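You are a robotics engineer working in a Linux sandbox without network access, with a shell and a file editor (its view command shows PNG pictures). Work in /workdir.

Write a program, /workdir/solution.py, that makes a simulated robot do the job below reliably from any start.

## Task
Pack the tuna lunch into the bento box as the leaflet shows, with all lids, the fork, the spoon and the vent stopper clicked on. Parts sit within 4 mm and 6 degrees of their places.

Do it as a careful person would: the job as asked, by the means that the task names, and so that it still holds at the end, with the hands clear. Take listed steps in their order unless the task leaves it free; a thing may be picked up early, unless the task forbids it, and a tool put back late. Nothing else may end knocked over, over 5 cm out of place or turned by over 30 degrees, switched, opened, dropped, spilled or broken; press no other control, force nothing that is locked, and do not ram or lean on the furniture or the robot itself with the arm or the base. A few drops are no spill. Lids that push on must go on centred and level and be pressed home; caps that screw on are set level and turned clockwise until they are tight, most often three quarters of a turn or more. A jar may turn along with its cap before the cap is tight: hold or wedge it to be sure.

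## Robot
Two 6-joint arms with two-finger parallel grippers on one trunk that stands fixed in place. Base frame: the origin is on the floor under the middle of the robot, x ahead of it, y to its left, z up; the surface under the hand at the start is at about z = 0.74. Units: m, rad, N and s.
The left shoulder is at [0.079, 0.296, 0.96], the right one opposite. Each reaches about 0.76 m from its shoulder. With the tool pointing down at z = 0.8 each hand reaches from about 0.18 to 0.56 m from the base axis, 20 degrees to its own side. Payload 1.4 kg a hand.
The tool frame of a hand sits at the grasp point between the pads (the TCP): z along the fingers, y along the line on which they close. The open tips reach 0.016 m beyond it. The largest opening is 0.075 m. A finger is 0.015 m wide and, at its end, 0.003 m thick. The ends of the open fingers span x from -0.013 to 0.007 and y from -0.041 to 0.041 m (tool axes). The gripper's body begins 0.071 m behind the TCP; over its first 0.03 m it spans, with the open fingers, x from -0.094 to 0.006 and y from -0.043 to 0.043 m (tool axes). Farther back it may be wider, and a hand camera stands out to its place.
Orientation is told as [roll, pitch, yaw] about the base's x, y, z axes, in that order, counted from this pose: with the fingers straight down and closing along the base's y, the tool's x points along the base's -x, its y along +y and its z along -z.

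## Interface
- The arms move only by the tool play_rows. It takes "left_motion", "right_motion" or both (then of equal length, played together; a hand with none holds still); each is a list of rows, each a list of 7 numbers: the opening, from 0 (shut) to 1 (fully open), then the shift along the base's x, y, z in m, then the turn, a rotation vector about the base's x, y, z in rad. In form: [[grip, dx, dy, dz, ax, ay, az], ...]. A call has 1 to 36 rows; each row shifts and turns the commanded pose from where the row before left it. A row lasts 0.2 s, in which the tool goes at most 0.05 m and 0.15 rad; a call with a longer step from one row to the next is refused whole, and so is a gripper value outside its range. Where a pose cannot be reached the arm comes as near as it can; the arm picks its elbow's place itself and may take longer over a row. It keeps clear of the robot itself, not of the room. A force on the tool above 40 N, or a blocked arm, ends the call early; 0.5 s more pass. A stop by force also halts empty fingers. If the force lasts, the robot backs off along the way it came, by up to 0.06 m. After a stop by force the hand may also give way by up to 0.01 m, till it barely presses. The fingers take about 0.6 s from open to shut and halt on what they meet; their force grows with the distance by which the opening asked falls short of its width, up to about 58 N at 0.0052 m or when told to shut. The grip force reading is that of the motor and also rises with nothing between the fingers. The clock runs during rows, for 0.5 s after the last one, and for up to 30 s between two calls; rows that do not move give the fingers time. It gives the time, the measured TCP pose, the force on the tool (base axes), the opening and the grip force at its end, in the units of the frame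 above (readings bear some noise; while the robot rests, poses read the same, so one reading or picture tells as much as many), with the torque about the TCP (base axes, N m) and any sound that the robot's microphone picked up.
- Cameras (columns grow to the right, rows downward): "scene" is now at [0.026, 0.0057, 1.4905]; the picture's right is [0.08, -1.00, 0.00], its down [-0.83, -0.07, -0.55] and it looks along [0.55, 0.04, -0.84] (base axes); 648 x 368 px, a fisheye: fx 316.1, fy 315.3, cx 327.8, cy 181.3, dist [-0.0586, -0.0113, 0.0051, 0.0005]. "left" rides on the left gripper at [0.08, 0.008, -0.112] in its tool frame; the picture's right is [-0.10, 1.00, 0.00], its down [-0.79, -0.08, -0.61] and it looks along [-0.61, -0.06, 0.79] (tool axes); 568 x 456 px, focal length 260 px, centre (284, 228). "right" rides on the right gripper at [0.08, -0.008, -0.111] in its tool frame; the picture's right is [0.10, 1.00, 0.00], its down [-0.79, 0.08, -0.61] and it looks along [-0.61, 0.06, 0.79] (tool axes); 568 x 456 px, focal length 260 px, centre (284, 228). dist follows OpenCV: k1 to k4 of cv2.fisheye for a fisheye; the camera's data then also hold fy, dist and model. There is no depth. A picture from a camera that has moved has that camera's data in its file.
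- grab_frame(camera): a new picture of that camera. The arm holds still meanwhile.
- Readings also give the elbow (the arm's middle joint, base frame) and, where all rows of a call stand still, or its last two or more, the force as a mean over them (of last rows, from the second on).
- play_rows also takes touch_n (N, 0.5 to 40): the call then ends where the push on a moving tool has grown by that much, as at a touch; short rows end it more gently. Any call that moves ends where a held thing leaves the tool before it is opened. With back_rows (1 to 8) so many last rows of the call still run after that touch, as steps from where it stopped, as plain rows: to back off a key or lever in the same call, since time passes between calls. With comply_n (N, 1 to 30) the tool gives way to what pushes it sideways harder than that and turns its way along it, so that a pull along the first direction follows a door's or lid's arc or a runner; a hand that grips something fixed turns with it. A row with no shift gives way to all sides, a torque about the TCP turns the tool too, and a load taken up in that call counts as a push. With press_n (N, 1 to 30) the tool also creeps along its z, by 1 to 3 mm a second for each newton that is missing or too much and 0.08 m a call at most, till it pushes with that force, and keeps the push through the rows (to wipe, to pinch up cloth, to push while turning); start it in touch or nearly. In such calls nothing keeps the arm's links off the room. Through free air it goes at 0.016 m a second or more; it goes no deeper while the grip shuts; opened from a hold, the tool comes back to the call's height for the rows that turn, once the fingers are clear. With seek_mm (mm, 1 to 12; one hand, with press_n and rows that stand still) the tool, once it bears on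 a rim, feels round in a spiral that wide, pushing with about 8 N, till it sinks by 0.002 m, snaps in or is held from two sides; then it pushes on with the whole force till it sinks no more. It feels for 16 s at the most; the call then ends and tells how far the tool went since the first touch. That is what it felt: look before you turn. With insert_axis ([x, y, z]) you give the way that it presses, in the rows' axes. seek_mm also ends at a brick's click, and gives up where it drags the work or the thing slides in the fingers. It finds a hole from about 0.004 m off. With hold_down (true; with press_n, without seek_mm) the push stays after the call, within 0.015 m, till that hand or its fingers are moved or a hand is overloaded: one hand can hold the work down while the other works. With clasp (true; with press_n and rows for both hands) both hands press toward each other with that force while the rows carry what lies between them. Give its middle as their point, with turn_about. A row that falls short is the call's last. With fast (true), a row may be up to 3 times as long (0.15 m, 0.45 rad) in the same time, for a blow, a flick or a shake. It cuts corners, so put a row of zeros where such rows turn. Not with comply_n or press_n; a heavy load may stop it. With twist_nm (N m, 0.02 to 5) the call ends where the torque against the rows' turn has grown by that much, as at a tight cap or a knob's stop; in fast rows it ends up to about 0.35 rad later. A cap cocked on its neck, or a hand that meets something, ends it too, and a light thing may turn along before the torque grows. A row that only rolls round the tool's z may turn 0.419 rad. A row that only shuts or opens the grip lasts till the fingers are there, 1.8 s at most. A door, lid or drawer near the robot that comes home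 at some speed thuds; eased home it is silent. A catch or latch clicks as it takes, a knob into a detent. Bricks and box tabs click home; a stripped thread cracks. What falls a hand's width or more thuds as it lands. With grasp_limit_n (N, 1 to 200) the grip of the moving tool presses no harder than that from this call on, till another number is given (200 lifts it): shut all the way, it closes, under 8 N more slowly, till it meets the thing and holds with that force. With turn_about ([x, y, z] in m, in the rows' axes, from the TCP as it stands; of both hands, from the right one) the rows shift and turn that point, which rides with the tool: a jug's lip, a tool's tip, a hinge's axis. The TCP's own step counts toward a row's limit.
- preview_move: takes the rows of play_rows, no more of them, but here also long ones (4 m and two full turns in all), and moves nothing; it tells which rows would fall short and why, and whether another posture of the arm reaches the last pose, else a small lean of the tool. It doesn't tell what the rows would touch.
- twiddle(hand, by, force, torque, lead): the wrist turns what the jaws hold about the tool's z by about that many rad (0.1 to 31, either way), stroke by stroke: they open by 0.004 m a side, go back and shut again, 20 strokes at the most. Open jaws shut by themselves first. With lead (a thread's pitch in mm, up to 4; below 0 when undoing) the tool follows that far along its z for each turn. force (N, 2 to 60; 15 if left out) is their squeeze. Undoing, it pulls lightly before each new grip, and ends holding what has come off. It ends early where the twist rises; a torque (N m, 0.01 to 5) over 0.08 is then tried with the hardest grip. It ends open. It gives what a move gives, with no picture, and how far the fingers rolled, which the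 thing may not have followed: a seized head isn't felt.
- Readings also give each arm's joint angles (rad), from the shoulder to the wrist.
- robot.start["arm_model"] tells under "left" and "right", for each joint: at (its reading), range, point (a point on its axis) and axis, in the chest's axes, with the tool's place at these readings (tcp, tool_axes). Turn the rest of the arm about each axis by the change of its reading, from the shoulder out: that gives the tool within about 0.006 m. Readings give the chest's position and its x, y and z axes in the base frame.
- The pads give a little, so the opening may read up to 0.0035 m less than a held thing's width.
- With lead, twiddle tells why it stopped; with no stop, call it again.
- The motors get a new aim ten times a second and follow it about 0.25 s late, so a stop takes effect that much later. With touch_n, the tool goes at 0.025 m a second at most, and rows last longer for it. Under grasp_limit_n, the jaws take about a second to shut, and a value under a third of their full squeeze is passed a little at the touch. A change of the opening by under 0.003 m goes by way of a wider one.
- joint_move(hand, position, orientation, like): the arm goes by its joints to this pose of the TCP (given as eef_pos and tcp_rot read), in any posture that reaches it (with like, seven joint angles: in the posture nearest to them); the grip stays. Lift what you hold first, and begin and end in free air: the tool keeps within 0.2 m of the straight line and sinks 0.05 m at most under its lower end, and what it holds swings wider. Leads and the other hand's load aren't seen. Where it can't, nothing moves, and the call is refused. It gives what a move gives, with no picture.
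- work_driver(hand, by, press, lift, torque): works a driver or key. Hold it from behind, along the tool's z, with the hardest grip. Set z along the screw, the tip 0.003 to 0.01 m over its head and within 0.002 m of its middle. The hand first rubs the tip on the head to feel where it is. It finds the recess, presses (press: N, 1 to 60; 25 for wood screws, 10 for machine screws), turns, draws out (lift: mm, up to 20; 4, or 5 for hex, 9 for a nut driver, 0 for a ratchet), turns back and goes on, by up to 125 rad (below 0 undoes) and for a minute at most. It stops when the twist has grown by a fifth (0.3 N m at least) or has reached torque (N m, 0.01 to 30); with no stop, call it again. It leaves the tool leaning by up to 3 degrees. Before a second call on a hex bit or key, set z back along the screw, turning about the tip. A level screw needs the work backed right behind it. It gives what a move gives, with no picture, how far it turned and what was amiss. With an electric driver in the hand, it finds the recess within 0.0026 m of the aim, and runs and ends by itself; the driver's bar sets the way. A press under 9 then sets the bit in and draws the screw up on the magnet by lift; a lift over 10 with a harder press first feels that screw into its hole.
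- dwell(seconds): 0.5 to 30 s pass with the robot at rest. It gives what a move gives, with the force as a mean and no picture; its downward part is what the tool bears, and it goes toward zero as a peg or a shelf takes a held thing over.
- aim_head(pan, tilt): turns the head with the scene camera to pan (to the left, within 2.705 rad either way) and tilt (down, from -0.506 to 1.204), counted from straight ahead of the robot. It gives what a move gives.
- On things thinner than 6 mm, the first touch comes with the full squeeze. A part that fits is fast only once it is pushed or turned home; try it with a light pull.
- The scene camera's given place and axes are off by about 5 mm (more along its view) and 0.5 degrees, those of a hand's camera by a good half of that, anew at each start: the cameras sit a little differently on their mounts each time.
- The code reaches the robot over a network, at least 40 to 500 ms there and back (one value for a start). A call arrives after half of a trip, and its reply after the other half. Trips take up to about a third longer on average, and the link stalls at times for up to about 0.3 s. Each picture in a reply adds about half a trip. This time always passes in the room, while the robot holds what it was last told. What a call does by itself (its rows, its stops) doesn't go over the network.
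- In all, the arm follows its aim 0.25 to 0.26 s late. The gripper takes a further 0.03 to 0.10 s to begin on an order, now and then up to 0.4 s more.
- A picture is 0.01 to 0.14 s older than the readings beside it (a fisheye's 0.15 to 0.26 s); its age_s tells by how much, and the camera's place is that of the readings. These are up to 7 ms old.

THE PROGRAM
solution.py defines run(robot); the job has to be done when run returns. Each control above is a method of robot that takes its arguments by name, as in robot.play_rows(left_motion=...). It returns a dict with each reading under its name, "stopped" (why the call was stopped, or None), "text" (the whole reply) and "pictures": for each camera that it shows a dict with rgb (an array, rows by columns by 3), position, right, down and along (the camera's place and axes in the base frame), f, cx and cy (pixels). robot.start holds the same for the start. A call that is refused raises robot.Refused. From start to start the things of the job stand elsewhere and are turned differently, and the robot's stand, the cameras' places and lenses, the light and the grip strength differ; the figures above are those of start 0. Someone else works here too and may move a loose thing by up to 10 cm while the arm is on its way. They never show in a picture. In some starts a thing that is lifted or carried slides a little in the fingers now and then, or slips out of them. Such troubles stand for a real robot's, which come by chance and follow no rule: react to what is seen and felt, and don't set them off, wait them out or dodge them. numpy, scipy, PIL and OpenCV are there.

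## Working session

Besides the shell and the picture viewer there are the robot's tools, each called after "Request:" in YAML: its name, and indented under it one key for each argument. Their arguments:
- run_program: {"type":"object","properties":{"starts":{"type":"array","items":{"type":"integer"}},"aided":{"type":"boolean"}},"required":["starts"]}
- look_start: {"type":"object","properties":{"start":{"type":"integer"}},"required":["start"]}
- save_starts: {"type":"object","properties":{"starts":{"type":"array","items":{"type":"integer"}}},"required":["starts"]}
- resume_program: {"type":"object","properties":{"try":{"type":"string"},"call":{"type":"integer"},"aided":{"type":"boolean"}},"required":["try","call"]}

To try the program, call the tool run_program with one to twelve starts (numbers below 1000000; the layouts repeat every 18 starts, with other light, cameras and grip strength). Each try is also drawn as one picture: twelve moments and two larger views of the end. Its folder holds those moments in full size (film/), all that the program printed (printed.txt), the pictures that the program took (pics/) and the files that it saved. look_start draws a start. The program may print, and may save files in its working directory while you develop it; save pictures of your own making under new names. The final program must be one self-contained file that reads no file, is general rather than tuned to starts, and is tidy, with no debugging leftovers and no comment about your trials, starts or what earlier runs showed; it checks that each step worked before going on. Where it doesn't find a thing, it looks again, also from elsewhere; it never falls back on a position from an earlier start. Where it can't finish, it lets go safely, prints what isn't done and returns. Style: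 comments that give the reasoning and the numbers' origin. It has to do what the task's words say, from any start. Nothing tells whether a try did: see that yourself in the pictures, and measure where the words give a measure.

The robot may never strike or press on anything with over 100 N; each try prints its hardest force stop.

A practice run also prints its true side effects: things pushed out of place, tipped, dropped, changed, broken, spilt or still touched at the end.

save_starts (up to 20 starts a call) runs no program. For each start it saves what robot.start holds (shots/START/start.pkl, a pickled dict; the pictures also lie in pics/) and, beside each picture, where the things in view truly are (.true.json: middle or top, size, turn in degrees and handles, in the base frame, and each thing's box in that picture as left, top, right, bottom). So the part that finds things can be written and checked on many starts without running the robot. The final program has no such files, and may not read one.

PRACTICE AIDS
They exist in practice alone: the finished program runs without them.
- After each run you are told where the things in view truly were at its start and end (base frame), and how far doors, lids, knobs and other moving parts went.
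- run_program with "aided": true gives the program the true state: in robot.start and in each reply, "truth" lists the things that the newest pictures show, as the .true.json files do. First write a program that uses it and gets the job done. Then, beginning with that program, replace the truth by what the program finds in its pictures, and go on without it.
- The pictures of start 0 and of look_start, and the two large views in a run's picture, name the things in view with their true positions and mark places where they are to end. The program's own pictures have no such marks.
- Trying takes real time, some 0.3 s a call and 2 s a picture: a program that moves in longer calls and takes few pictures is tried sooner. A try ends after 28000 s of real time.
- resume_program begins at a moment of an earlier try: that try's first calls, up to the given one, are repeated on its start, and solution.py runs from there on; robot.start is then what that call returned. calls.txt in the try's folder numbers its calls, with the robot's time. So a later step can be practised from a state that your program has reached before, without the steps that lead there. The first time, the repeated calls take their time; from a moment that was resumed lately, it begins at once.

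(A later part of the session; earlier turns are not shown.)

```bash
cd /workdir; cat src/f_grasp* src/g_plan*
```

```text
# ---------------------------------------------------------------- the gripper's bulk, and the ways to hold each part

WIDEST = 75 * MM
# A finger, in mm of the tool frame: z, how far it flares toward -x there, and its thickness.
FINGER = ((16, -6, 3.1), (0, -18, 5.6), (-20, -36, 10.9), (-35, -62, 17), (-42, -94, 20), (-60, -94, 20))
# Body, motor, camera bracket and camera as ranges of x, y and z.
BULK = (((-94, 6), (-43, 43), (-101, -57)), ((-74, -14), (-30, 30), (-200, -101)),
        ((-14, 70), (-16, 16), (-135, -105)), ((64, 92), (-21, 21), (-130, -96)))


BODY = Shape(*[Solid(DARK, oblong(np.ptp(x) / 2, np.ptp(y) / 2, at=(np.mean(x), 0)), *z, weight=0) for x, y, z in BULK])


class Gripper:
    """Convex pieces that enclose the gripper at an opening given in mm."""

    def __init__(self, gap):
        pieces = [[(x, side * (gap / 2 + y), z) for z, flare, thick in pair for x in (5.3, flare) for y in (0, thick)]
                  for side in (-1, 1) for pair in itertools.pairwise(FINGER)]
        pieces = np.array(pieces + [list(itertools.product(*ranges)) for ranges in BULK]) * MM
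        self.planes = np.float32([np.unique(np.round(ConvexHull(p).equations, 6), axis=0)[:6] for p in pieces])
        self.corners = np.unique(pieces.reshape(-1, 3), axis=0)
        self.hull = self.corners[ConvexHull(self.corners).vertices]
        shares = np.linspace(0, 1, 5)[:, None]
        self.points = np.unique(np.vstack([p[i] + shares * (p[i ^ bit] - p[i]) for p in pieces
                                           for i in range(8) for bit in (1, 2, 4)]).round(5), axis=0)

    def distance(self, points):
        """About how far points, given in the tool frame, lie from the gripper."""
        planes = self.planes.reshape(-1, 4)
        outside = np.float32(points) @ planes[:, :3].T + planes[:, 3]
        return outside.reshape(*outside.shape[:-1], len(self.planes), 6).max(-1).min(-1)

    def clearance(self, tool, things):
        """The least distance to any of these (shape, pose), counted up to 20 mm."""
        least, middle = 0.02, apply(tool, [0, 0, -0.07])
        for shape, T in things:
            if norm(apply(T, shape.middle) - middle) < shape.radius + 0.16:
                points = apply(inv(tool) @ T, shape.edges[:, :3])
                points = points[(points[:, 2] < 0.03) & (np.abs(points[:, 1]) < 0.075) & (np.abs(points[:, 0]) < 0.11)]
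                least = min(least, self.distance(points).min(initial=1))
                points = apply(inv(T) @ tool, self.points)
                points = points[((points > shape.low - 0.01) & (points < shape.high + 0.01)).all(1)]
                least = min(least, shape.distance(points).min() if len(points) else 1)
        return least


@functools.lru_cache(maxsize=64)
def _gripper(gap):
    return Gripper(gap)


def gripper(gap):
    return _gripper(round(min(gap, WIDEST) / MM))


def room_clearance(points):
    """Distance from the robot's platform (its front at x = 0.167, its top at z = 0.89), the arms' feet and the wall."""
    x, y, z = np.moveaxis(points, -1, 0)
    platform = np.maximum(np.maximum(x - 0.167, z - 0.893), np.abs(y) - 0.41)
    feet = np.maximum(np.hypot(x - 0.079, np.abs(y) - 0.296) - 0.05, z - 1.0)
    return np.minimum(np.minimum(platform, feet), y - WALL)


# For each part: its width between the fingers; places along it to take it by; heights of the
# fingertips above its bottom, the firmest first (all in mm); and the squeeze in N.
Hold = collections.namedtuple("Hold", "width places tips force")
HOLDS = {"long divider": Hold(3, (0, -35, 55, -70, 85, -105, 110), (28, 37), 50),
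         "short divider": Hold(3, (0, -20, 20, -36, 36), (28, 38), 50),
         "ice pack": Hold(54, (0, -12, 12), (4, 7.5), 30),
         "tub": Hold(54, (0, -12, 12), (12, 19), 25),
         "tub lid": Hold(58.8, (0, -12, 12), (2, 3.5), 40),
         **{pot: Hold(39.4, (0,), (19, 25, 31), 25) for pot in POTS},
         **{pot + " lid": Hold(45.5, (0,), (2, 3.5), 40) for pot in POTS},
         "crackers": Hold(50, (0,), (22, 30), 20),
         "lid": Hold(13.6, (0, -15, 15), (15, 22), 50),
         "spoon": Hold(12, (-21, -12, -30), (0, 1.5), 45),
         "fork": Hold(12, (-21, -12, -30), (0, 1.5), 45),
         "stopper": Hold(15.6, (0,), (7, 9), 35)}
PAD = np.array([0, 0, 12 * MM])  # the middle of the fingertips' pads


def grasps(name):
    """Tool poses in the part's frame, closing along its y, and what speaks against each of them.

    Of grasps that the part's symmetry turns into each other only one is listed.
    """
    hold, poses, costs = HOLDS[name], [], []
    fingers = gripper(hold.width * MM + 2 * MM)
    tips = fingers.corners[fingers.corners[:, 2] >= 0]
    leans = range(-30, 91, 15) if name in DIVIDERS else range(-30, 71, 10)
    for yaw in (0, np.pi) if turns_of(name) == 1 or name in DIVIDERS else (0,):
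        for place, (k, tip), lean in itertools.product(hold.places, enumerate(hold.tips), leans):
            T = hand_pose((place * MM, 0, 0), yaw, lean * DEG) @ flat(*-PAD)
            T = shifted(T, UP * (tip * MM - apply(T, tips)[:, 2].min()))
            # The fingers are to miss ribs and the like also if they land 5 mm off.
            if fingers.clearance(T, [(SHAPES[name], flat(x)) for x in (-0.005, 0, 0.005) if not x or name in DIVIDERS]) > 0.2 * MM:
                poses.append(T)
                costs.append(0.3 * k + abs(place - hold.places[0]) / (150 if name in DIVIDERS else 50)
                             + 0.6 * (lean * DEG) ** 2 + 0.1 * abs(lean * DEG))
    if name in (*POTS, "stopper"):
        # To be stood up again, a thing that has fallen over is taken across its axis from any side.
        for lean, back in itertools.product([*range(-180, -30, 10), *range(80, 180, 10)], (0, 2.5 * MM)):
            poses.append(hand_pose((0, 0, (hold.tips[0] + 3.5) * MM), 0, lean * DEG) @ flat(*-PAD - UP * back))
            costs.append(0.8 + 100 * back)
    return np.array(poses), np.array(costs)


@functools.lru_cache(maxsize=2)
def shared_holds(name):
    """For each two grasps of a divider, 0 if both hands fit on it at once and infinity if not."""
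    poses, hand = grasps(name)[0], gripper(20 * MM)
    points = hand.points[hand.points[:, 1] >= 0]  # both hands are symmetric about the plate
    gaps = np.array([hand.distance(points @ (inv(T) @ poses)[:, :3, :3].transpose(0, 2, 1)
                                   + (inv(T) @ poses)[:, None, :3, 3]).min(1) for T in poses])
    gaps = np.minimum(gaps, gaps.T)
    return np.float32(np.where(gaps > 0.015, np.clip(1 - gaps / 0.05, 0, 1), np.inf))


# ---------------------------------------------------------------- planning the way of one part to its seat

FROM, SEAT, PUT_DOWN, HAND_OVER = range(4)
Leg = collections.namedtuple("Leg", "hand grasp kind pose opening short")


class Route:
    """Finds the best grasps to take a part to its seat.

    One hand often can't do it alone, as the wrist's roll and the reach are limited. The part is
    then put down on a bare spot and taken anew; dividers, which can't stand, change hands in the
    air. Reach is worked out for all stops at once, collisions only for ways that look best.
    """

    STOPOVER = 1.6  # the cost of one more grasp; a lean of 45 degrees costs about 0.45

    def __init__(self, belief, ground, name, shunned=()):
        self.belief, self.ground, self.name, self.shunned = belief, ground, name, shunned
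        self.shape, self.width, self.seat = SHAPES[name], HOLDS[name].width * MM, SEATS[name]
        self.things = [(SHAPES[n], belief.pose(n)) for n in belief.parent if n != name]
        self.now = belief.pose(name)
        self.holder = belief.parent[name] if belief.parent[name] in HANDS else None
        self.grasps, self.doubts = grasps(name)
        if self.holder:
            self.grasps = np.r_[self.grasps, [inv(self.now) @ belief.pose(self.holder)]]
            self.doubts = np.r_[self.doubts, 0]
        self.spins = [flat(yaw=2 * np.pi * k / self.seat.turns) for k in range(self.seat.turns)]

    def find(self):
        """The legs of the best way: from the pick (unless it is held) to the seat. None if there is none."""
        goal = self.belief.pose(self.seat.base) @ self.seat.pose
        stops = [(FROM, [(self.now @ spin, 0.0) for spin in self.spins]), (SEAT, [(goal @ s, 0.0) for s in self.spins])]
        cost, legs = self._best(stops)
        if cost > self.STOPOVER + 0.6:
            stops += self._stopovers()
            cost, legs = self._best(stops)
        if legs is None and not self.holder:
            stops[0] = (FROM, self._askew())
            cost, legs = self._best(stops)
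        self.cost = cost
        return legs

    def _askew(self):
        """At the edge of the reach the fingers may come in turned; the part falls into line as they shut."""
        about = apply(self.now, self.shape.middle)
        axis = self.now[:3, 0 if self.name in DIVIDERS else 2]
        return [(twist(np.r_[0, 0, 0, axis * angle * DEG], about) @ self.now @ spin, abs(angle) / 10)
                for angle in range(-30, 31, 5) for spin in self.spins]

    def _stopovers(self):
        yaws, name = np.arange(24) * np.pi / 12, self.name
        if name in DIVIDERS:
            return [(HAND_OVER, [(flat(x, y, TABLE + 0.16, yaw), 0.0)])
                    for x in (0.3, 0.38, 0.46) for y in (-0.08, 0.0, 0.08) for yaw in yaws]
        if name == "lid":  # it is too large for the table, but lies well across the box's rim
            box = self.belief.pose("box")
            return [(PUT_DOWN, [(box @ flat(0, 0, SHAPES["box"].high[2], yaw), 0.2 * abs(np.cos(yaw)))])
                    for yaw in yaws if abs(np.sin(yaw)) > 0.4]
        ways = [[(stance(name), 0.0)]]
        if tilt_of(self.now) > 50 * DEG and name in (*POTS, "stopper"):
            # Let go with a small lean, it falls upright. Only the stopper may be laid on its side.
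            lean = (12 if name == "stopper" else 25) * DEG
            ways[0] += [(stance(name, s * lean * k / 2), 0.3 * k) for s in (-1, 1) for k in (1, 2)]
            if name == "stopper":
                ways += [[(stance(name, np.pi / 2 + a * DEG), abs(a) / 20) for a in (-10, 0, 10)]] * 24
        free, stops = self.ground.free_spots(self.things), []
        outline = self.shape.solids[0].edges[::3, :3] if len(self.shape.solids) == 1 else self.shape.corners
        for spot in self._spots(free):
            for k, way in enumerate(ways):
                for yaw in yaws[:24 // self.seat.turns] if k == 0 else yaws[k - 1:k]:
                    T = flat(*spot, yaw)
                    room = self.ground.at(free, apply(T, np.vstack([outline, outline / 2]))).min()
                    if room > 0.005:
                        spins = self.spins if k == 0 else self.spins[:1]
                        stops.append((PUT_DOWN, [(T @ spin @ lie, cost + 0.5 * np.exp(-room / 0.012))
                                                 for spin in spins for lie, cost in way]))
        return stops

    def _spots(self, free):
        """The roomiest point of each 45 mm square, nearest first to where the part has to pass."""
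        spots, size = [], 15
        for i, j in itertools.product(range(30, 150, size), range(130, 470, size)):
            cell = np.unravel_index(np.argmax(np.minimum(free[i:i + size, j:j + size], 0.08)), (size, size))
            if free[i + cell[0], j + cell[1]] > self.width / 2 + 0.005:
                spot = self.ground.points[i + cell[0], j + cell[1]]
                spots.append(np.r_[spot[:2], self.ground.height(spot)])
        side = 0.0 if self.name not in ("spoon", "fork", "stopper") else 0.2
        return sorted(spots, key=lambda p: norm((p[:2] - [0.3, side]) * [0.7, 1]))[:8 if self.name == "stopper" else 30]

    def _reach_costs(self, hand, poses, kinds):
        """Costs (grasps x poses) from the joints' room and the tilt, infinite where it plainly can't be done."""
        tools = poses[None] @ self.grasps[:, None]
        costs = np.full(tools.shape[:2], np.inf, np.float32)
        k = np.nonzero(tools[..., 2, 2] < 0.1)
        for lift in (0.0, 1.0):
            raised = tools[k]
            raised[:, 2, 3] += lift * np.array([0.03, self.seat.entry + 0.015, 0.02, 0.0])[kinds[k[1]]]
            room = self.belief.reach(hand, raised)[1]
            costs[k] = np.where(room > 0.03, np.maximum(0.7 * np.exp(-room / 0.1), costs[k] if lift else 0), np.inf)
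            k = tuple(index[room > 0.03] for index in k)
        tools = tools[k]
        hull = gripper(self.width + 0.008).hull @ tools[:, :3, :3].transpose(0, 2, 1) + tools[:, None, :3, 3]
        near = room_clearance(hull).min(1)
        costs[k] += np.where((hull[..., 2].min(1) > TABLE - 0.003) & (near > 0.004),
                             np.clip(1 - near / 0.03, 0, 1) + 0.3 * np.abs(tools[:, 2, 1]), np.inf)
        for other, tool, cost in self.shunned:  # tries that went wrong
            if other == hand:
                costs[k] += cost * (np.abs(tools - tool)[:, :3, :3].max((1, 2)) < 0.45) * (
                    norm((tools - tool)[:, :3, 3]) < 0.03)
        return costs

    def _collision_cost(self, hand, grasp, T, kind):
        """What the surroundings add to a stop's cost; how wide the fingers may open; how far above it to let go."""
        tool = T @ self.grasps[grasp]
        if kind == HAND_OVER:
            return 0.0, self.width + 0.017, 0
        reading = self.belief.reading_for(hand, tool)
        hull = gripper(self.width + 0.008).points
        if self.belief.kinematics[hand].angles(reading)[1] < 0.02 or room_clearance(apply(reading, hull)).min() < 0.002:
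            return np.inf, 0, 0
        itself = [(self.shape, self.now if kind == FROM else T)]
        # Where the hand has no room, a part may be let go when it is half way down its guides.
        lifts = np.array([0, 0.25, 0.5]) * self.seat.entry if kind == SEAT and self.seat.entry > 0.02 else (0,)
        best = np.inf, 0, 0
        margins = (2.5, 1.5) if kind == SEAT else (16, 12, 9) if self.name in DIVIDERS else (9, 6, 4)
        for lift, margin in itertools.product(lifts, np.array(margins) * MM):
            opening, raised = min(self.width + 2 * margin, WIDEST), shifted(tool, UP * lift)
            hand_shape = gripper(opening)
            corners = apply(raised, hand_shape.corners)
            above = corners[:, 2] - self.ground.height(corners)
            tips = hand_shape.corners[:, 2] > 0.01
            if kind != SEAT:
                # Where the part itself lies, the map may not know the height.
                above = np.minimum(above, corners[:, 2] - apply(T, self.shape.corners)[:, 2].min() + 0.002 + tips * 0.002)
            gap = min(hand_shape.clearance(raised, self.things), (above + tips * 0.006).min(), above.min() * 8 + 0.004)
            own = hand_shape.clearance(tool, itself) if kind == FROM else margin
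            if gap > 0.5 * MM and own > 1.5 * MM:
                cost = np.clip(1 - gap / 0.008, 0, 1) ** 2 + 40 * lift + np.clip(
                    1 - min(own, margin) / (2.5 * MM if kind == SEAT else 8 * MM), 0, 1)
                best = min(best, (cost, opening, lift))
                if gap > 0.005:
                    break
        return best

    def _best(self, stops):
        kinds = np.array([kind for kind, _ in stops])
        first = np.cumsum([0] + [len(variants) for _, variants in stops])
        poses = np.array([T for _, variants in stops for T, _ in variants])
        extra = np.float32([cost for _, variants in stops for _, cost in variants])
        costs = np.array([self._reach_costs(hand, poses, np.repeat(kinds, np.diff(first))) for hand in HANDS])
        costs += extra + np.float32(self.doubts)[:, None] / 2
        if self.holder:
            costs[:, :, :first[1]] = np.inf
            costs[1 - HANDS.index(self.holder), -1] = np.inf
        best = np.minimum.reduceat(costs, first[:-1], axis=2)
        pairs, openings = self._pairs() if HAND_OVER in kinds else None, {}
        for _ in range(600):
            cost, path = self._cheapest(best, kinds, pairs)
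            if path is None:
                break
            path = [(h, g, n, first[n] + np.argmin(costs[h, g, first[n]:first[n + 1]])) for h, g, n in path]
            if all(step in openings for step in path):
                return cost, [Leg(HANDS[h], self.grasps[g], kinds[n], poses[m], *openings[h, g, n, m])
                              for h, g, n, m in path]
            for h, g, n, m in set(path) - set(openings):
                more, *openings[h, g, n, m] = self._collision_cost(HANDS[h], g, poses[m], kinds[n])
                costs[h, g, m] += more
                best[h, g, n] = costs[h, g, first[n]:first[n + 1]].min()
        return np.inf, None

    def _pairs(self):
        pairs = shared_holds(self.name)
        if not self.holder:
            return pairs
        like = np.argmin(norm((self.grasps[:-1] - self.grasps[-1])[:, :3].reshape(-1, 12) * ([1, 1, 1, 15] * 3)))
        pairs = np.pad(pairs, (0, 1), constant_values=np.inf)
        pairs[-1, :-1] = pairs[like, :-1]
        return pairs

    def _cheapest(self, best, kinds, pairs):
        """Shortest path over (hand, grasp, stop). values[k]: the cost to finish with k more grasps."""
        values, onward = [best[:, :, SEAT]], []
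        for _ in range(3 if len(kinds) > 2 else 0):
            taken = best[:, :-1 if self.holder else None, 2:] + values[-1][:, :-1 if self.holder else None, None]
            if pairs is None:
                rest = np.broadcast_to(taken.min((0, 1)), best[:, :, 2:].shape)
            else:
                rest = np.array([(pairs[:, live, None] + taken[1 - h, live]).min(1, initial=np.inf) for h in (0, 1)
                                 for live in [np.flatnonzero(np.isfinite(taken[1 - h]).any(1))]])
            onward.append((taken, best[:, :, 2:] + rest + self.STOPOVER))
            values.append(onward[-1][1].min(2))
        begin = best[:, :, FROM].copy()
        if self.holder:
            begin[HANDS.index(self.holder), -1] = 0
        totals = np.array(values) + begin
        if np.isinf(totals.min()):
            return np.inf, None
        level, h, g = np.unravel_index(np.argmin(totals), totals.shape)
        path = [] if self.holder else [(h, g, FROM)]
        for taken, given in onward[:level][::-1]:
            n = np.argmin(given[h, g])
            path.append((h, g, n + 2))
            if pairs is None:
                h, g = np.unravel_index(np.argmin(taken[:, :, n]), taken.shape[:2])
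            else:
                h, g = 1 - h, np.argmin(pairs[g, :taken.shape[1]] + taken[1 - h, :, n])
            path.append((h, g, n + 2))
        return totals.min(), path + [(h, g, SEAT)]
```

```bash
cd /workdir; cat src/i_eyes*; cat src/b2_parts.py
```

```text
# ---------------------------------------------------------------- keeping track of the parts

# Parts that look alike from afar, and those whose two ends differ only in details.
LOOKALIKES = {a: b for pair in [("spoon", "fork"), *[(p, p + " lid") for p in POTS]] for a, b in (pair, pair[::-1])}
TWO_ENDED = ("box", "lid", "long divider", "spoon", "fork")
# The edges of a spoon fit a fork's thin tines fairly well, and those of a pot fit a lid, but not the reverse.
HEAD_START = {"fork": 6, **{p + " lid": 4 for p in POTS}}
# The plainest things are sought first and then blanked out, so that the harder ones can't be mistaken for them.
SEARCH_ORDER = ["box", "lid", "ice pack", "tub lid", "crackers", *[p + " lid" for p in POTS], *POTS,
                "spoon", "fork", "long divider", "tub", "short divider", "stopper"]


def leeway(name, shift, tilt, yaw):
    """A covariance in the part's own axes. A round part's turn about its axis can't be seen, so it is held."""
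    return spread(shift, [*np.broadcast_to(tilt, 2), 1e-3 if turns_of(name) == ROUND else yaw])


def print_share(view, name, T):
    """How much of the middle of a pack's top face is pale print, or None if that face isn't toward the camera."""
    shape = SHAPES[name]
    points = apply(T, [shape.high * [x, y, 1] for x in np.linspace(-0.55, 0.55, 25) for y in np.linspace(-0.25, 0.25, 9)])
    if unit(-T[:3, 3]) @ T[:3, 2] > 0.3:
        saturation = sample(view.hsv[..., 1], view.project(points)[None])
        return np.mean(saturation < np.percentile(saturation, 95) - 0.25)


Glimpse = collections.namedtuple("Glimpse", "view camera hiders")
Option = collections.namedtuple("Option", "merit score kind pose covariance")


class Eyes:
    """Finds parts from afar by their silhouettes, and measures them closely by their edges."""

    GOOD = 0.3  # share of a shape's edges that a right fit finds: 0.4 to 0.75; wrong ones stay near 0.2

    def __init__(self, robot, belief, arms):
        self.robot, self.belief, self.arms, self.ground = robot, belief, arms, Ground()
        self.tints = {camera: colour_cast(picture) for camera, picture in robot.start["pictures"].items()}
        self.sure, self.fallen, self.wrong, self.views = set(), set(), collections.defaultdict(list), {}
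        self.glimpses, self.last_seen, self.seen = {}, {}, set()
        for hand in HANDS:
            # The fingers in the first picture show how the camera sits on its mount.
            belief.shape[hand] = finger_shape(round(arms[hand].gap / MM, 1))
            self.views[hand] = View(robot.start["pictures"][hand], self.tints[hand])
            fit = Fit(self.views[hand], belief.shape[hand], *belief.covariance((hand, "camera"), hand))
            if fit.score > self.GOOD:
                belief.observe((hand, "camera"), hand, fit.T, fit.information * 0.1)

    def picture(self, camera):
        view = View(self.robot.grab_frame(camera=camera)["pictures"][camera], self.tints[camera])
        if camera == "scene":
            self.belief.head = view.given
        else:
            self.belief.note_reading(camera, view.given @ inv(self.belief.mount[camera]))
            self.belief.note_posture(camera)
        return view

    def _search(self, view, camera, *without, fine=False):
        search = Search(view, self.belief.pose((camera, "camera")), fine)
        for name in set(self.belief.parent) - set(without):
            search.erase(SHAPES[name], self.belief.pose(name))
        return search

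    def search(self, camera):
        """Take a picture and seek all parts whose place isn't known."""
        view = self.picture(camera)
        search = self._search(view, camera)
        self.ground.update(view, search.camera)
        for name in SEARCH_ORDER:
            if name not in self.belief.parent:
                ways = [np.eye(4)] + [stance(name, np.pi / 2, np.pi / 2)] * (name in self.fallen and name in DIVIDERS)
                score, T = search.find(name, self.wrong[name], TABLE + (0.014 if name in CUTLERY else 0.005), ways=ways)
                trace("search", camera, name, score, T)
                if score > 0.25:
                    search.erase(SHAPES[name], T)
                    self._start(name, T)

    def search_box(self):
        """Find the box anew in the head camera's picture, near where it was; by its lid, once that is on."""
        view, belief = self.picture("scene"), self.belief
        name = "lid" if belief.parent.get("lid") == "box" else "box"
        before = belief.pose(name)
        score, T = Search(view, belief.pose(("scene", "camera"))).find(name, height=before[2, 3], near=before[:3, 3])
        trace("search_box", score, T, before)
        if score > 0.1:
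            T = T @ flat(yaw=np.pi * (abs(wrap(yaw_of(T) - yaw_of(before))) > np.pi / 2))
            self._start("box", T @ inv(before) @ belief.pose("box"))

    def _start(self, name, T):
        self.glimpses.pop(name, None)
        if name == "box":  # it stands flat on the table, which is what levels the whole estimate
            self.belief.put(name, SHAPES[name], flat(*T[:2, 3], TABLE, yaw_of(T)), leeway(name, [0.008, 0.008, 5e-4], 0.002, 0.04))
        elif name in DIVIDERS:
            self.belief.put(name, SHAPES[name], T, spread([0.01, 0.01, 0.005], [0.05, 0.02, 0.05]))
        else:  # it may lie on a board's edge, leaning by 20 degrees or so
            tilt = 0.04 if name in ("lid", *CUTLERY) else 0.17
            self.belief.put(name, SHAPES[name], T, leeway(name, [0.01, 0.01, 0.007], tilt, 0.1))

    def lose(self, name, wrong=False):
        if wrong:
            self.wrong[name].append(self.belief.pose(name)[:3, 3])
        elif name in self.belief.parent:
            self.last_seen[name] = np.r_[self.belief.pose(name)[:2, 3], TABLE]
        self.belief.forget(name)
        self.sure.discard(name)

    def look(self, hand, *wanted, also=(), margin=8):
        """Take a picture with a hand's camera and measure what it shows. True if all wanted parts are seen.

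        `margin` is the lead over its rivals that a part's first fit needs in order to be believed.
        """
        view, belief, seen = self.picture(hand), self.belief, set()
        self.seen = seen
        camera = inv(belief.pose((hand, "camera")))
        spare = []
        for name in set(belief.parent) - {"box", "stopper", *wanted, *self.fallen}:
            points = apply(camera @ belief.pose(name), SHAPES[name].corners)
            if name not in self.sure and view.holds(view.project(points)).all() and norm(points.mean(0)) < 0.3:
                spare.append((norm(points.mean(0)), name))
        names = ["box"] * ("box" not in wanted and "box" in self.sure and "lid" not in wanted)
        for name in [*names, *also, *wanted, *[name for _, name in sorted(spare)[:2]]]:
            if name in self.sure:
                seen |= {name} if self._track(view, hand, name, name in wanted) else set()
            elif name in belief.parent and self._identify(view, hand, name, name in wanted, margin if name in wanted else 15):
                seen.add(name)
        self.ground.update(view, belief.pose((hand, "camera")))
        trace_look(self, view, hand, wanted, seen)
        return seen >= set(wanted)

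    def _hiders(self, hand, *without, tool=None):
        """The grippers and all other parts, in the frame of a hand's camera; with `tool`, from that pose."""
        belief = self.belief
        camera = inv(belief.pose((hand, "camera")))
        there = camera if tool is None else camera @ belief.pose(hand) @ inv(tool)
        things = [(SHAPES[n], (camera if belief.parent[n] == hand else there) @ belief.pose(n))
                  for n in belief.parent if n not in without]
        for other, arm in self.arms.items():
            if other == hand or arm.held:
                T = (camera if other == hand else there) @ belief.pose(other)
                things += [(finger_shape(round(arm.gap / MM)), T)] + [(BODY, T)] * (other != hand)
        return things

    def camera_at(self, hand, tool):
        return tool @ inv(self.belief.pose(hand)) @ self.belief.pose((hand, "camera"))

    def shown(self, hand, tool, name):
        """The length of a part's edges that the hand's camera would see from a pose."""
        seen = inv(self.camera_at(hand, tool)) @ self.belief.pose(name)
        return visible_edges(self.views[hand], SHAPES[name], seen, self._hiders(hand, name, tool=tool))["weight"].sum() * 3 * MM

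    def in_sight(self, hand, tool, points):
        """Which of these points the hand's camera would see from a pose, and from near enough."""
        seen = apply(inv(self.camera_at(hand, tool)), points)
        shown = (seen[:, 2] > 0.05) & (norm(seen) < 0.42) & self.views[hand].holds(self.views[hand].project(seen), 25)
        rays = seen[shown]
        shown[shown] = np.isinf(cast(self._hiders(hand, tool=tool), 0 * rays, unit(rays), norm(rays))[0])
        return shown

    def _take(self, hand, name, fit):
        # Neighbouring edge points share their errors, and the model itself is good to 0.3 mm only.
        error = np.linalg.inv(fit.information * 0.15 + np.eye(6) * 1e-3) + spread(0.3 * MM, 0.002)
        if turns_of(name) == ROUND:
            error[3:, 3:] += np.outer(fit.T[:3, 2], fit.T[:3, 2]) * 10
        self.belief.observe((hand, "camera"), name, fit.T, np.linalg.inv(error))

    def _track(self, view, hand, name, wanted):
        """Measure a part that is known already. If it has shifted, blame the part and not the arm."""
        belief, hiders = self.belief, self._hiders(hand, name)
        T, covariance = belief.covariance((hand, "camera"), name)
        fit = Fit(view, SHAPES[name], T, covariance + spread(0.5 * MM, 0.002), hiders)
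        trace("track", name, fit.score, fit.length, getattr(fit, "surprise", 0))
        if fit.length < (0.01 if wanted else 0.15):
            return False
        if fit.score < self.GOOD + 0.08 or fit.surprise > 3.5:
            held, starts = belief.parent[name] in HANDS, [T]
            slack = (leeway(name, 0.005, 0.12, 0.06) if held else
                     leeway(name, [0.006, 0.006, 0], 0, 0.05) if name == "box" else leeway(name, 0.005, 0.05, 0.1))
            if held and fit.score < self.GOOD + 0.08:
                # It may have slid down between the pads by 2 cm, or swung about them.
                camera = inv(belief.pose((hand, "camera")))
                tool = camera @ belief.pose(belief.parent[name])
                starts += [shifted(T, camera[:3, 2] * -by) for by in (0.009, 0.018)]
                starts += [twist(np.r_[0, 0, 0, tool[:3, 1] * by], apply(tool, PAD)) @ T for by in (-0.3, 0.3)]
            axes = np.kron(np.eye(2), T[:3, :3])
            start, other = max(((S, Fit(view, SHAPES[name], S, covariance + axes @ slack @ axes.T, hiders)) for S in starts),
                               key=lambda o: o[1].merit - 2 * (o[0] is not T))
            trace("again", name, other.score, other.length, start is not T)
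            if other.score > max(fit.score + 0.06 * (fit.surprise < 3.5) - 0.02, self.GOOD):
                belief.loosen(name, slack * (1 if start is T else 9))
                fit = other
        if fit.score > self.GOOD:
            self._take(hand, name, fit)
        return fit.score > self.GOOD

    def _judge(self, kind, T, covariance, glimpses):
        """Fit a guess to one picture after another. The covariance is in the base's axes."""
        merit, scores = 0.0, []
        for view, camera, hiders in glimpses:
            axes = np.kron(np.eye(2), camera[:3, :3].T)
            fit = Fit(view, SHAPES[kind], inv(camera) @ T, axes @ covariance @ axes.T, hiders)
            scores.append(fit.score)
            merit += max(fit.merit, 0) + HEAD_START.get(kind, 0)
            if fit.score > self.GOOD:
                T = camera @ fit.T
                covariance = np.linalg.inv(np.linalg.inv(covariance) + 0.1 * axes.T @ fit.information @ axes) + spread(MM, 0.01)
                share = print_share(view, kind, fit.T) if kind in ("ice pack", "crackers") else None
                merit += 0 if share is None else 150 * (min(share, 0.2) - 0.08)
        merit += 2 * (np.abs(np.sin(2 * tilt_of(T))) < 0.4)  # things mostly come to rest on a face
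        return Option(merit, scores[0], kind, T, covariance)

    def _identify(self, view, hand, name, wanted, margin):
        """Close looks at a new part: which of two lookalikes is it, which way up and which way round?"""
        belief, shape, guess = self.belief, SHAPES[name], self.belief.pose(name)
        search = self._search(view, hand, name, LOOKALIKES.get(name), fine=name == "stopper")
        glimpses, earlier = self.glimpses.pop(name, ([], []))
        glimpses = [Glimpse(view, search.camera, self._hiders(hand, name)), *glimpses[:2]]
        axes = np.kron(np.eye(2), search.camera[:3, :3])
        covariance = axes @ belief.covariance((hand, "camera"), name)[1] @ axes.T
        place, level = apply(guess, shape.middle * [0, 0, 1]), max(apply(guess, shape.corners)[:, 2].min(), TABLE)
        options = [self._judge(o.kind, o.pose, o.covariance + spread(2 * MM, 0.03), glimpses) for o in earlier]
        for kind in {name, LOOKALIKES.get(name, name)} - self.sure:
            for k in range(1 + (name in TWO_ENDED)):
                T = flat(*place[:2], level, yaw_of(guess) + k * np.pi)
                T = search.match(SHAPES[kind], T, 22)[1] if shape.radius < 0.07 else T
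                options.append(self._judge(kind, T, covariance, glimpses))
        if wanted and name != "box" and (name in self.fallen or name == "stopper" or max(o.score for o in options) < 0.45):
            # In the box it may lie on top of other things, so its distance is in doubt.
            raised = "box" in belief.parent and SHAPES["box"].distance(apply(inv(belief.pose("box")), [[*place[:2], TABLE]])) < 0.03
            ray = np.r_[unit(place - search.camera[:3, 3]), 0, 0, 0]
            covariance = spread(3 * MM, 0.12) + np.outer(ray, ray) * (0.015 if raised else 0.008) ** 2
            for T in search.tumbled(name, place, TABLE + np.array([0.005, 0.035, 0.065][:3 if raised else 1])):
                options += [self._judge(name, B, covariance, glimpses) for B in flips(name, T)]
        options.sort(key=lambda o: -o.merit)
        options = [o for k, o in enumerate(options) if not any(
            o.kind == p.kind and alike(o.kind, o.pose, p.pose, 0.5) for p in options[:k])]
        trace("identify", name, [(o.kind[-4:], round(tilt_of(o.pose) / DEG), round(o.score, 2), round(o.merit, 1)) for o in options[:5]])
        best, lead = options[0], options[0].merit - max([o.merit for o in options[1:]], default=-99)
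        if best.score < self.GOOD + 0.08 or lead < margin * min(shape.radius / 0.025, 1):
            if wanted:
                self.glimpses = {name: (glimpses, options[:4])}
            return False
        if best.kind != name:
            if best.kind in belief.parent:
                self._start(name, belief.pose(best.kind))
            else:
                self.lose(name)
        self._start(best.kind, best.pose)
        self.sure.add(best.kind)
        fit = Fit(view, SHAPES[best.kind], inv(search.camera) @ best.pose, axes.T @ best.covariance @ axes, glimpses[0].hiders)
        if fit.score > self.GOOD:
            self._take(hand, best.kind, fit)
        self.rest_on_ground(best.kind)
        return best.kind == name

    def rest_on_ground(self, name):
        """A part that seems to stand or lie about level on the table or a board does so exactly."""
        shape, T = SHAPES[name], self.belief.pose(name)
        middle, tilt = apply(T, shape.middle), np.round(tilt_of(T) / (np.pi / 2)) * np.pi / 2
        if name in ("box", *CUTLERY, *DIVIDERS) or abs(tilt_of(T) - tilt) > 0.5 * DEG + 0.002 / shape.radius:
            return
        T = twist(np.r_[0, 0, 0, unit(np.cross(UP, T[:3, 2])) * (tilt - tilt_of(T))], middle) @ T
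        foot = apply(T, shape.corners)[:, 2].min()
        level = TABLE + 0.01 * (foot > TABLE + 0.005)
        known = abs(foot - level) < 0.003 and abs(self.ground.height(middle) - level) < 0.005
        information = np.diag([0, 0, known / 1e-3, 100, 100, 0]) ** 2
        information[3:, 3:] -= 1e4 * np.sin(tilt) ** 2 * np.outer(T[:3, 2], T[:3, 2])  # on its side it may have rolled
        self.belief.observe(None, name, shifted(T, UP * (level - foot)), information)

# ---------------------------------------------------------------- the parts (mm, measured from close-up pictures)

TEAL, BLUE, PURPLE, RED, ORANGE, YELLOW, GREEN, LIME, RUST, WHITE, DARK, WOOD, BAMBOO = range(13)


def box_shape():
    solids = [Solid(TEAL, oblong(128, 88, 6), 0, 62, 1.2, oblong(125, 85, 3), 4)]
    solids += [Solid(TEAL, oval(24, at=(x, -49)), 4, 13, 0, oval(21.5, at=(x, -49)), 4) for x in (-78, 0, 78)]
    for s in (-1, 1):
        solids += [Solid(TEAL, oblong(1.2, 15, at=(78 + s * 27.7, 37)), 4, 13),
                   Solid(TEAL, oblong(15, 1.2, at=(78, 37 + s * 27.7)), 4, 13),
                   Solid(TEAL, oblong(1.2, 10, at=(-48 + s * 52.7, 37)), 4, 25.5),
                   Solid(TEAL, oblong(1.5, 3, at=(30 + s * 3.5, 82)), 4, 49)]
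        for t in (-1, 1):
            solids += [Solid(TEAL, oblong(4, 1.2, at=(-48 + s * 40, 37 + t * 29.7)), 4, 25.5),
                       Solid(TEAL, oblong(3, 1.5, at=(s * 122, -12 + t * 3.5)), 4, 49)]
    return Shape(*solids)


def lid_shape():
    solids = [Solid(WHITE, oblong(130.8, 90.8, 6), 0, 11), Solid(TEAL, oblong(44.7, 6.8, 3.9), 11, 35, 3.4),
              Solid(DARK, oval(4.3, at=(100, 0), sides=16), 10.8, 11.1, weight=2)]
    for x, y in itertools.product((-54, 12), (-55, 55)):
        solids.append(Solid(WHITE, oblong(3.8, 6.7, at=(x, y)), 11, 15.5, step=2))
        solids += [Solid(WHITE, oblong(3.8, 1.1, at=(x, y + side)), 11, 22.5, step=2) for side in (-7.8, 7.8)]
    return Shape(*solids)


def cap_shape(colour, outline, inner, height):
    """A lid that is hollow from below, 7 mm deep."""
    return Shape(Solid(colour, outline, -height, 0, 0, inner, -7, axes=np.diag([1, -1, -1])))


def cutlery_shape(*head):
    return Shape(Solid(LIME, oblong(42.4, 6, at=(-22.3, 0)), 0, 8, 1.5), *head, only_outline=True)


def anticlockwise(outline):
    outline = np.array(outline, float)
    return outline if cv2.contourArea(np.float32(outline), True) > 0 else outline[::-1]


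def finger_shape(gap):
    """The two fingers in the tool frame at an opening in mm, as the hand's camera sees them."""
    along_x, along_y = np.array([[0, 0, 1.0], [1, 0, 0], [0, 1, 0]]), np.array([[1.0, 0, 0], [0, 0, -1], [0, 1, 0]])
    solids = []
    for s in (-1, 1):
        for (z0, thick0), (z1, thick1) in itertools.pairwise(((16, 3.1), (0, 5.6), (-20, 10.9), (-45, 22), (-70, 22))):
            face = np.array([(0, z0), (thick0, z0), (thick1, z1), (0, z1)]) * [s, 1] + [s * gap / 2, 0]
            solids.append(Solid(DARK, anticlockwise(face), 4.3 if z0 >= 0 else -45, 5.3, axes=along_x,
                                weight=z0 >= 0, step=1.2))
        solids.append(Solid(DARK, anticlockwise([(4.8, 16), (-6, 16), (-32, -20), (4.8, -20)]),
                            *sorted((-s * gap / 2, -s * (gap / 2 + 1))), axes=along_y, step=1.5))
    return Shape(*solids, only_outline=True)


SHAPES = {
    "box": box_shape(),
    "long divider": Shape(Solid(WHITE, oblong(123.6, 1.5), 0, 51.7, 0.3),
                          *[Solid(WHITE, oblong(1.4, 3, at=(30 + s * 3.5, 4.5)), 0, 45.5) for s in (-1, 1)]),
    "short divider": Shape(Solid(WHITE, oblong(46.6, 1.5), 0, 51.7, 0.3)),
    "ice pack": Shape(Solid(BLUE, oblong(50, 27, 3.6), 0, 15.7, 1.8)),
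    "tub": Shape(Solid(WHITE, oblong(50, 27, 5), 0, 31.5, 0, oblong(48.4, 25.4, 3.4), 26, filled=True)),
    "tub lid": cap_shape(RED, oblong(52.4, 29.4, 5.6), oblong(50.5, 27.5, 3.7), 9.7),
    "crackers": Shape(Solid(ORANGE, oblong(25, 25), 0, 43.8, 1)),
    "lid": lid_shape(),
    "spoon": cutlery_shape(Solid(LIME, oval(23.4, 15, at=(41.4, 0)), 6.4, 6.7)),
    "fork": cutlery_shape(Solid(LIME, [(20, -5.8), (32, -11), (40, -11), (40, 11), (32, 11), (20, 5.8)], 5.1, 5.5),
                          *[Solid(LIME, oblong(12.2, 1.55, at=(52.2, y)), 5.1, 5.5) for y in (-9.4, -3.1, 3.1, 9.4)]),
    "stopper": Shape(Solid(RUST, oval(7.8), 5, 16.5, 0.3, step=1.5), Solid(RUST, oval(4, sides=16), 0, 5, step=1.5)),
}
POTS = {"mayonnaise pot": YELLOW, "celery pot": GREEN, "onion pot": PURPLE}
for pot, pot_colour in POTS.items():
    SHAPES[pot] = Shape(Solid(pot_colour, oval(19.7), 0, 39.5, 0, oval(18.6), 34, filled=True, foot_bevel=0.7))
    SHAPES[pot + " lid"] = cap_shape(pot_colour, oval(22.75), oval(20.5), 9.8)

# Where each part goes, in the leaflet's order: on which part and at what pose (mm); how many equal
# ways round it fits; how high above its seat it first meets its guides; whether it clicks.
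Seat = collections.namedtuple("Seat", "base pose turns entry clicks")
ROUND = 24  # round things are tried every 15 degrees


def seat(base, x, y, z, turns, entry, clicks=False, yaw=0.0):
    return Seat(base, flat(x * MM, y * MM, z * MM, yaw), turns, entry * MM, clicks)


SEATS = {"long divider": seat("box", 0, -12, 4, 1, 46.5),
         "short divider": seat("box", 30, 37.3, 4, 2, 46.5, yaw=np.pi / 2),
         "ice pack": seat("box", -48, 37, 4, 2, 21.5),
         "tub": seat("box", -48, 37, 20, 2, 6),
         "tub lid": seat("tub", 0, 0, 24.8, 2, 7, True),
         **{pot: seat("box", x, -49, 4, ROUND, 9) for pot, x in zip(POTS, (-78, 0, 78))},
         **{pot + " lid": seat(pot, 0, 0, 32.8, ROUND, 7, True) for pot in POTS},
         "crackers": seat("box", 78, 37, 4, 4, 9),
         "lid": seat("box", 0, 0, 54.5, 1, 7.5, True),
         "spoon": seat("lid", 0, 55, 15, 1, 7.5, True),
         "fork": seat("lid", 0, -55, 15, 1, 7.5, True),
         "stopper": seat("lid", 100, 0, 6, ROUND, 5, True)}
DIVIDERS, CUTLERY = ("long divider", "short divider"), ("spoon", "fork")


def turns_of(name):
    return SEATS[name].turns if name in SEATS else 1


def stance(name, tilt=0.0, toward=0.0):
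    """A part turned about its axis and then tipped over, with its middle over the origin and its lowest point at zero."""
    R = turn([0, tilt, 0]) @ turn([0, 0, toward])
    middle = R @ (SHAPES[name].middle * [0, 0, 1])
    return pose(R, (-middle[0], -middle[1], -(SHAPES[name].corners @ R[2]).min()))


def flipped(name, T, axis):
    """A part's pose after half a turn about one of its own axes."""
    return T @ twist(np.r_[0, 0, 0, np.pi * np.eye(3)[axis]], SHAPES[name].middle)
```

```bash
cd /workdir; cat devtail.py build.py; cat sm.py tr.sh; nproc; free -g
```

```text
# ================= development only =================
import pickle,time,os,traceback,resource
_T=open('trace.txt','w');_L=open('log.pkl','wb');_S=dict(calls=0,t0=time.time(),time=0,truth={},pic=0)
np.set_printoptions(linewidth=250,suppress=True,precision=1)
def _f(a):
    if isinstance(a,np.ndarray) and a.shape==(4,4): return '<%s %s>'%(a[:3,3]*1000,np.degrees(Rotation.from_matrix(a[:3,:3]).as_euler('xyz')))
    if isinstance(a,(float,np.floating)): return '%.3f'%a
    if isinstance(a,np.ndarray) and a.shape==(3,) and 0.7<a[2]<1.2 and abs(a[0])<1: return str(np.round(a*1000).astype(int))
    if isinstance(a,(list,tuple)): return '('+' '.join(map(_f,a))+')'
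    return str(a)
def trace(*a): print('%d'%_S['calls'],*map(_f,a),file=_T,flush=True)
SHOW=np.array([1e3,1e3,1e3,57.3,57.3,57.3])
_NAME={'bento box':'box','tuna salad tub':'tub','salad tub lid':'tub lid','cracker pack':'crackers','bento lid':'lid','lunch fork':'fork','lunch spoon':'spoon','vent stopper':'stopper'}
def trace_truth(name):
    t=_S['truth']
    if name in t and 'box' in t:
        b=t['box'];T=inv(flat(*b['centre'][:2],TABLE,b['yaw']*DEG))
        trace('truth',name,apply(T,t[name]['centre'])*1000,'yaw %.1f'%(wrap((t[name]['yaw']-b['yaw'])*DEG)/DEG),{k:v for k,v in t[name].items() if k not in('name','centre','yaw','size','box','call')},'age',_S['calls']-t[name]['call'],'box',b['centre'],b['yaw'])
def trace_move(arm,q,free,push): pickle.dump(('move',dict(call=_S['calls'],hand=arm.hand,q=q,got=arm.belief.q[arm.hand],cmd=arm.kinematics.angles(arm.command)[0],way=arm.way,free=free,push=push,bias=arm.bias,held=arm.held),{}),_L)
def trace_reply(arm,r):
    x=[l for l in r['text'].split('\n') if l and not l.startswith(('left_','right_','chest','head','time','left joints allow','right joints allow','truth','stops so far'))]
    if x: trace('reply',arm.hand,' / '.join(x)[:150].replace('the force on the tool changed by as much as was asked; the commanded pose now lies on the row\'s line, as far along as the tool got','touch'))
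def trace_look(eyes,view,hand,wanted,seen):
    B=eyes.belief;C=inv(B.pose((hand,'camera')))
    pickle.dump(('look',dict(call=_S['calls'],pic=_S['pic'],hand=hand,wanted=wanted,seen=seen,tint=eyes.tints[hand],gap=eyes.arms[hand].gap,tool=C@B.pose(hand),camera=inv(C),W={n:C@B.pose(n) for n in B.parent}),{}),_L);_L.flush()
    trace('look',hand,'pic',_S['pic'],wanted,'MISSING' if set(wanted)-seen else '')
_BK=('x','P','slots','parent','nominal','q','way','mount','q_seen','head');_AK=('command','bias','way','gap','opening','held','held_gap','parked','clicks')
def trace_checkpoint(job,name):
    trace('=====',name,'sim %.0f real %.0f cpu %.0f'%(_S['time'],time.time()-_S['t0'],time.process_time()))
    e=job.eyes;pickle.dump(dict(B={k:getattr(job.belief,k) for k in _BK},A={h:{k:getattr(a,k) for k in _AK} for h,a in job.arms.items()},E=(e.tints,e.sure,dict(e.wrong),np.packbits(e.ground.board),np.packbits(e.ground.bare),e.fallen,e.last_seen),done=job.done,clicked=job.clicked,calls=_S['calls'],start=_S['start'],pic=_S['pic']),open('ck_%d.pkl'%_S['calls'],'wb'))
class _Rec:
    def __init__(s,r): s.r=r;s.start=r.start;s.Refused=r.Refused
    def __getattr__(s,n):
        f=getattr(s.r,n)
        def g(**k):
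            if time.time()-_S['t0']>2700 or _S['calls']>1400: raise RuntimeError('dev cap')
            r=f(**k);_S['calls']+=1;_S['time']=r.get('time_s',_S['time']);_S['pic']+=n=='grab_frame';pickle.dump((n,k,r),_L)
            for t in r.get('truth') or []: _S['truth'][_NAME.get(t['name'],t['name'])]=dict(t,call=_S['calls'])
            return r
        return g
def run(robot):
    robot=_Rec(robot)
    if RESUME:
        c=pickle.load(open(RESUME,'rb'));robot.start=c['start'];_S.update(calls=c['calls'],pic=c['pic'])
    _S['start']=robot.start;pickle.dump(('start',{},robot.start),_L);job=Job(robot)
    if RESUME:
        B=job.belief;B.__dict__.update(c['B']);B.shape.update({n:SHAPES[n] for n in B.nominal})
        for h,a in c['A'].items(): job.arms[h].__dict__.update(a)
        e=job.eyes;e.tints,e.sure,w,b,b2=c["E"][:5];e.fallen,e.last_seen=c["E"][5:] or (set(),{});e.wrong.update(w);e.ground.board,e.ground.bare=[np.unpackbits(x)[:250*560].reshape(250,560)>0 for x in(b,b2)];job.done=c['done'];job.clicked=c.get('clicked',set())
    if STOP:
        for n in list(SEATS)[list(SEATS).index(STOP)+1:]: job.done.append(n)
    global print;print=lambda *a,**k:__builtins__['print'](*a,**k) if k and isinstance(__builtins__,dict) else __import__('builtins').print(*a,**k) if k else None
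    try: job.run()
    except Exception: trace(traceback.format_exc());print(traceback.format_exc()[-300:],flush=True)
    trace('END','sim %.0f real %.0f cpu %.0f'%(_S['time'],time.time()-_S['t0'],time.process_time()),'MB',resource.getrusage(0).ru_maxrss//1024);_L.flush()
"""build.py [dev [resume=path] [stop=name]] | final"""
import sys,glob,re
src=''.join(open(f).read() for f in sorted(glob.glob('/workdir/src/[a-y]*.py')))
o=dict(a.split('=',1) for a in sys.argv[2:])
if sys.argv[1]=='dev': src+='\nRESUME=%r;STOP=%r\n'%(o.get('resume') and '/workdir/'+o['resume'],o.get('stop'))+open('/workdir/devtail.py').read()
else: src=open('/workdir/src/z_head.txt').read()+re.sub(r'(?m)^ *trace\w*\(.*\n','',src)
compile(src,'solution.py','exec');open('/workdir/solution.py','w').write(src)
import sys,glob,re
AB={'long divider':'LD','short divider':'SD','ice pack':'ice','tub':'tub','tub lid':'tubL','mayonnaise pot':'may','celery pot':'cel','onion pot':'oni','mayonnaise pot lid':'mayL','celery pot lid':'celL','onion pot lid':'oniL','crackers':'cra','lid':'LID','spoon':'spo','fork':'for','stopper':'stp'}
for d in sorted(sum([glob.glob('/workdir/runs/'+a+'*') for a in sys.argv[1:]],[])):
    try: L=open(d+'/trace.txt').read().split('\n')
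    except FileNotFoundError: continue
    out=[];cur=None;end=''
    for l in L:
        m=re.match(r'(\d+) ===== (.*?) sim',l)
        if m and m[2] in AB: cur=dict(n=m[2],c=m[1],p=0,g=0,t=[],f='');out.append(cur)
        elif ' END ' in l: end=l
        elif 'Traceback' in l: end='CRASH';cur and cur['t'].append('CRASH')
        elif cur:
            w=l.split(' ')[1] if ' ' in l else ''
            if w=='probe' and not(cur['n'].endswith('divider') and float(l.split()[2])>50): cur['p']+=1
            if w=='gap': cur['g']+=1
            if w=='TROUBLE': cur['t'].append(l.split(' ')[0]+':'+l.split(cur['n'],1)[-1].strip()[:24])
            if w=='FAILED': cur['f']='FAILED'
            if w=='REFUSED': cur['t'].append('refused')
    print(d.split('/')[-1],end,'last',out and AB[out[-1]['n']])
    s=' '.join('%s@%s%s%s%s%s'%(AB[c['n']],c['c'],' p%d'%c['p'] if c['p']>1 else '',' g%d'%c['g'] if c['g']>1 else '',' '+str(c['t'][:4]).replace("'",'') if c['t'] else '',' '+c['f'] if c['f'] else '')+';' for c in out if c['p']>1 or c['g']>1 or c['t'] or c['f'])
    if s: print('   ',s)
#!/bin/bash
# tr.sh RUN from to [all]
f=$(ls -d /workdir/runs/$1*|head -1)/trace.txt
if [ "$4" = all ]; then P='^$'; else P='^[0-9]+ (track|identify|again|search|calibrate|look .*\) $)'; fi
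awk -v a=${2:-0} -v b=${3:-99999} '!($1+0>0) || ($1>=a && $1<=b)' $f | grep -Ev "$P" | sed -E 's/ +/ /g;s/\[ /[/g;s/ \]/]/g;s/\.0+ / /g;s/\. / /g;s/\.\]/]/g;s/.foot_top_z.: //;s/ age 0//' | cut -c1-${W:-150}
2
               total        used        free      shared  buff/cache   available
Mem:               3           0           1           0           1           3
Swap:              0           0           0
```

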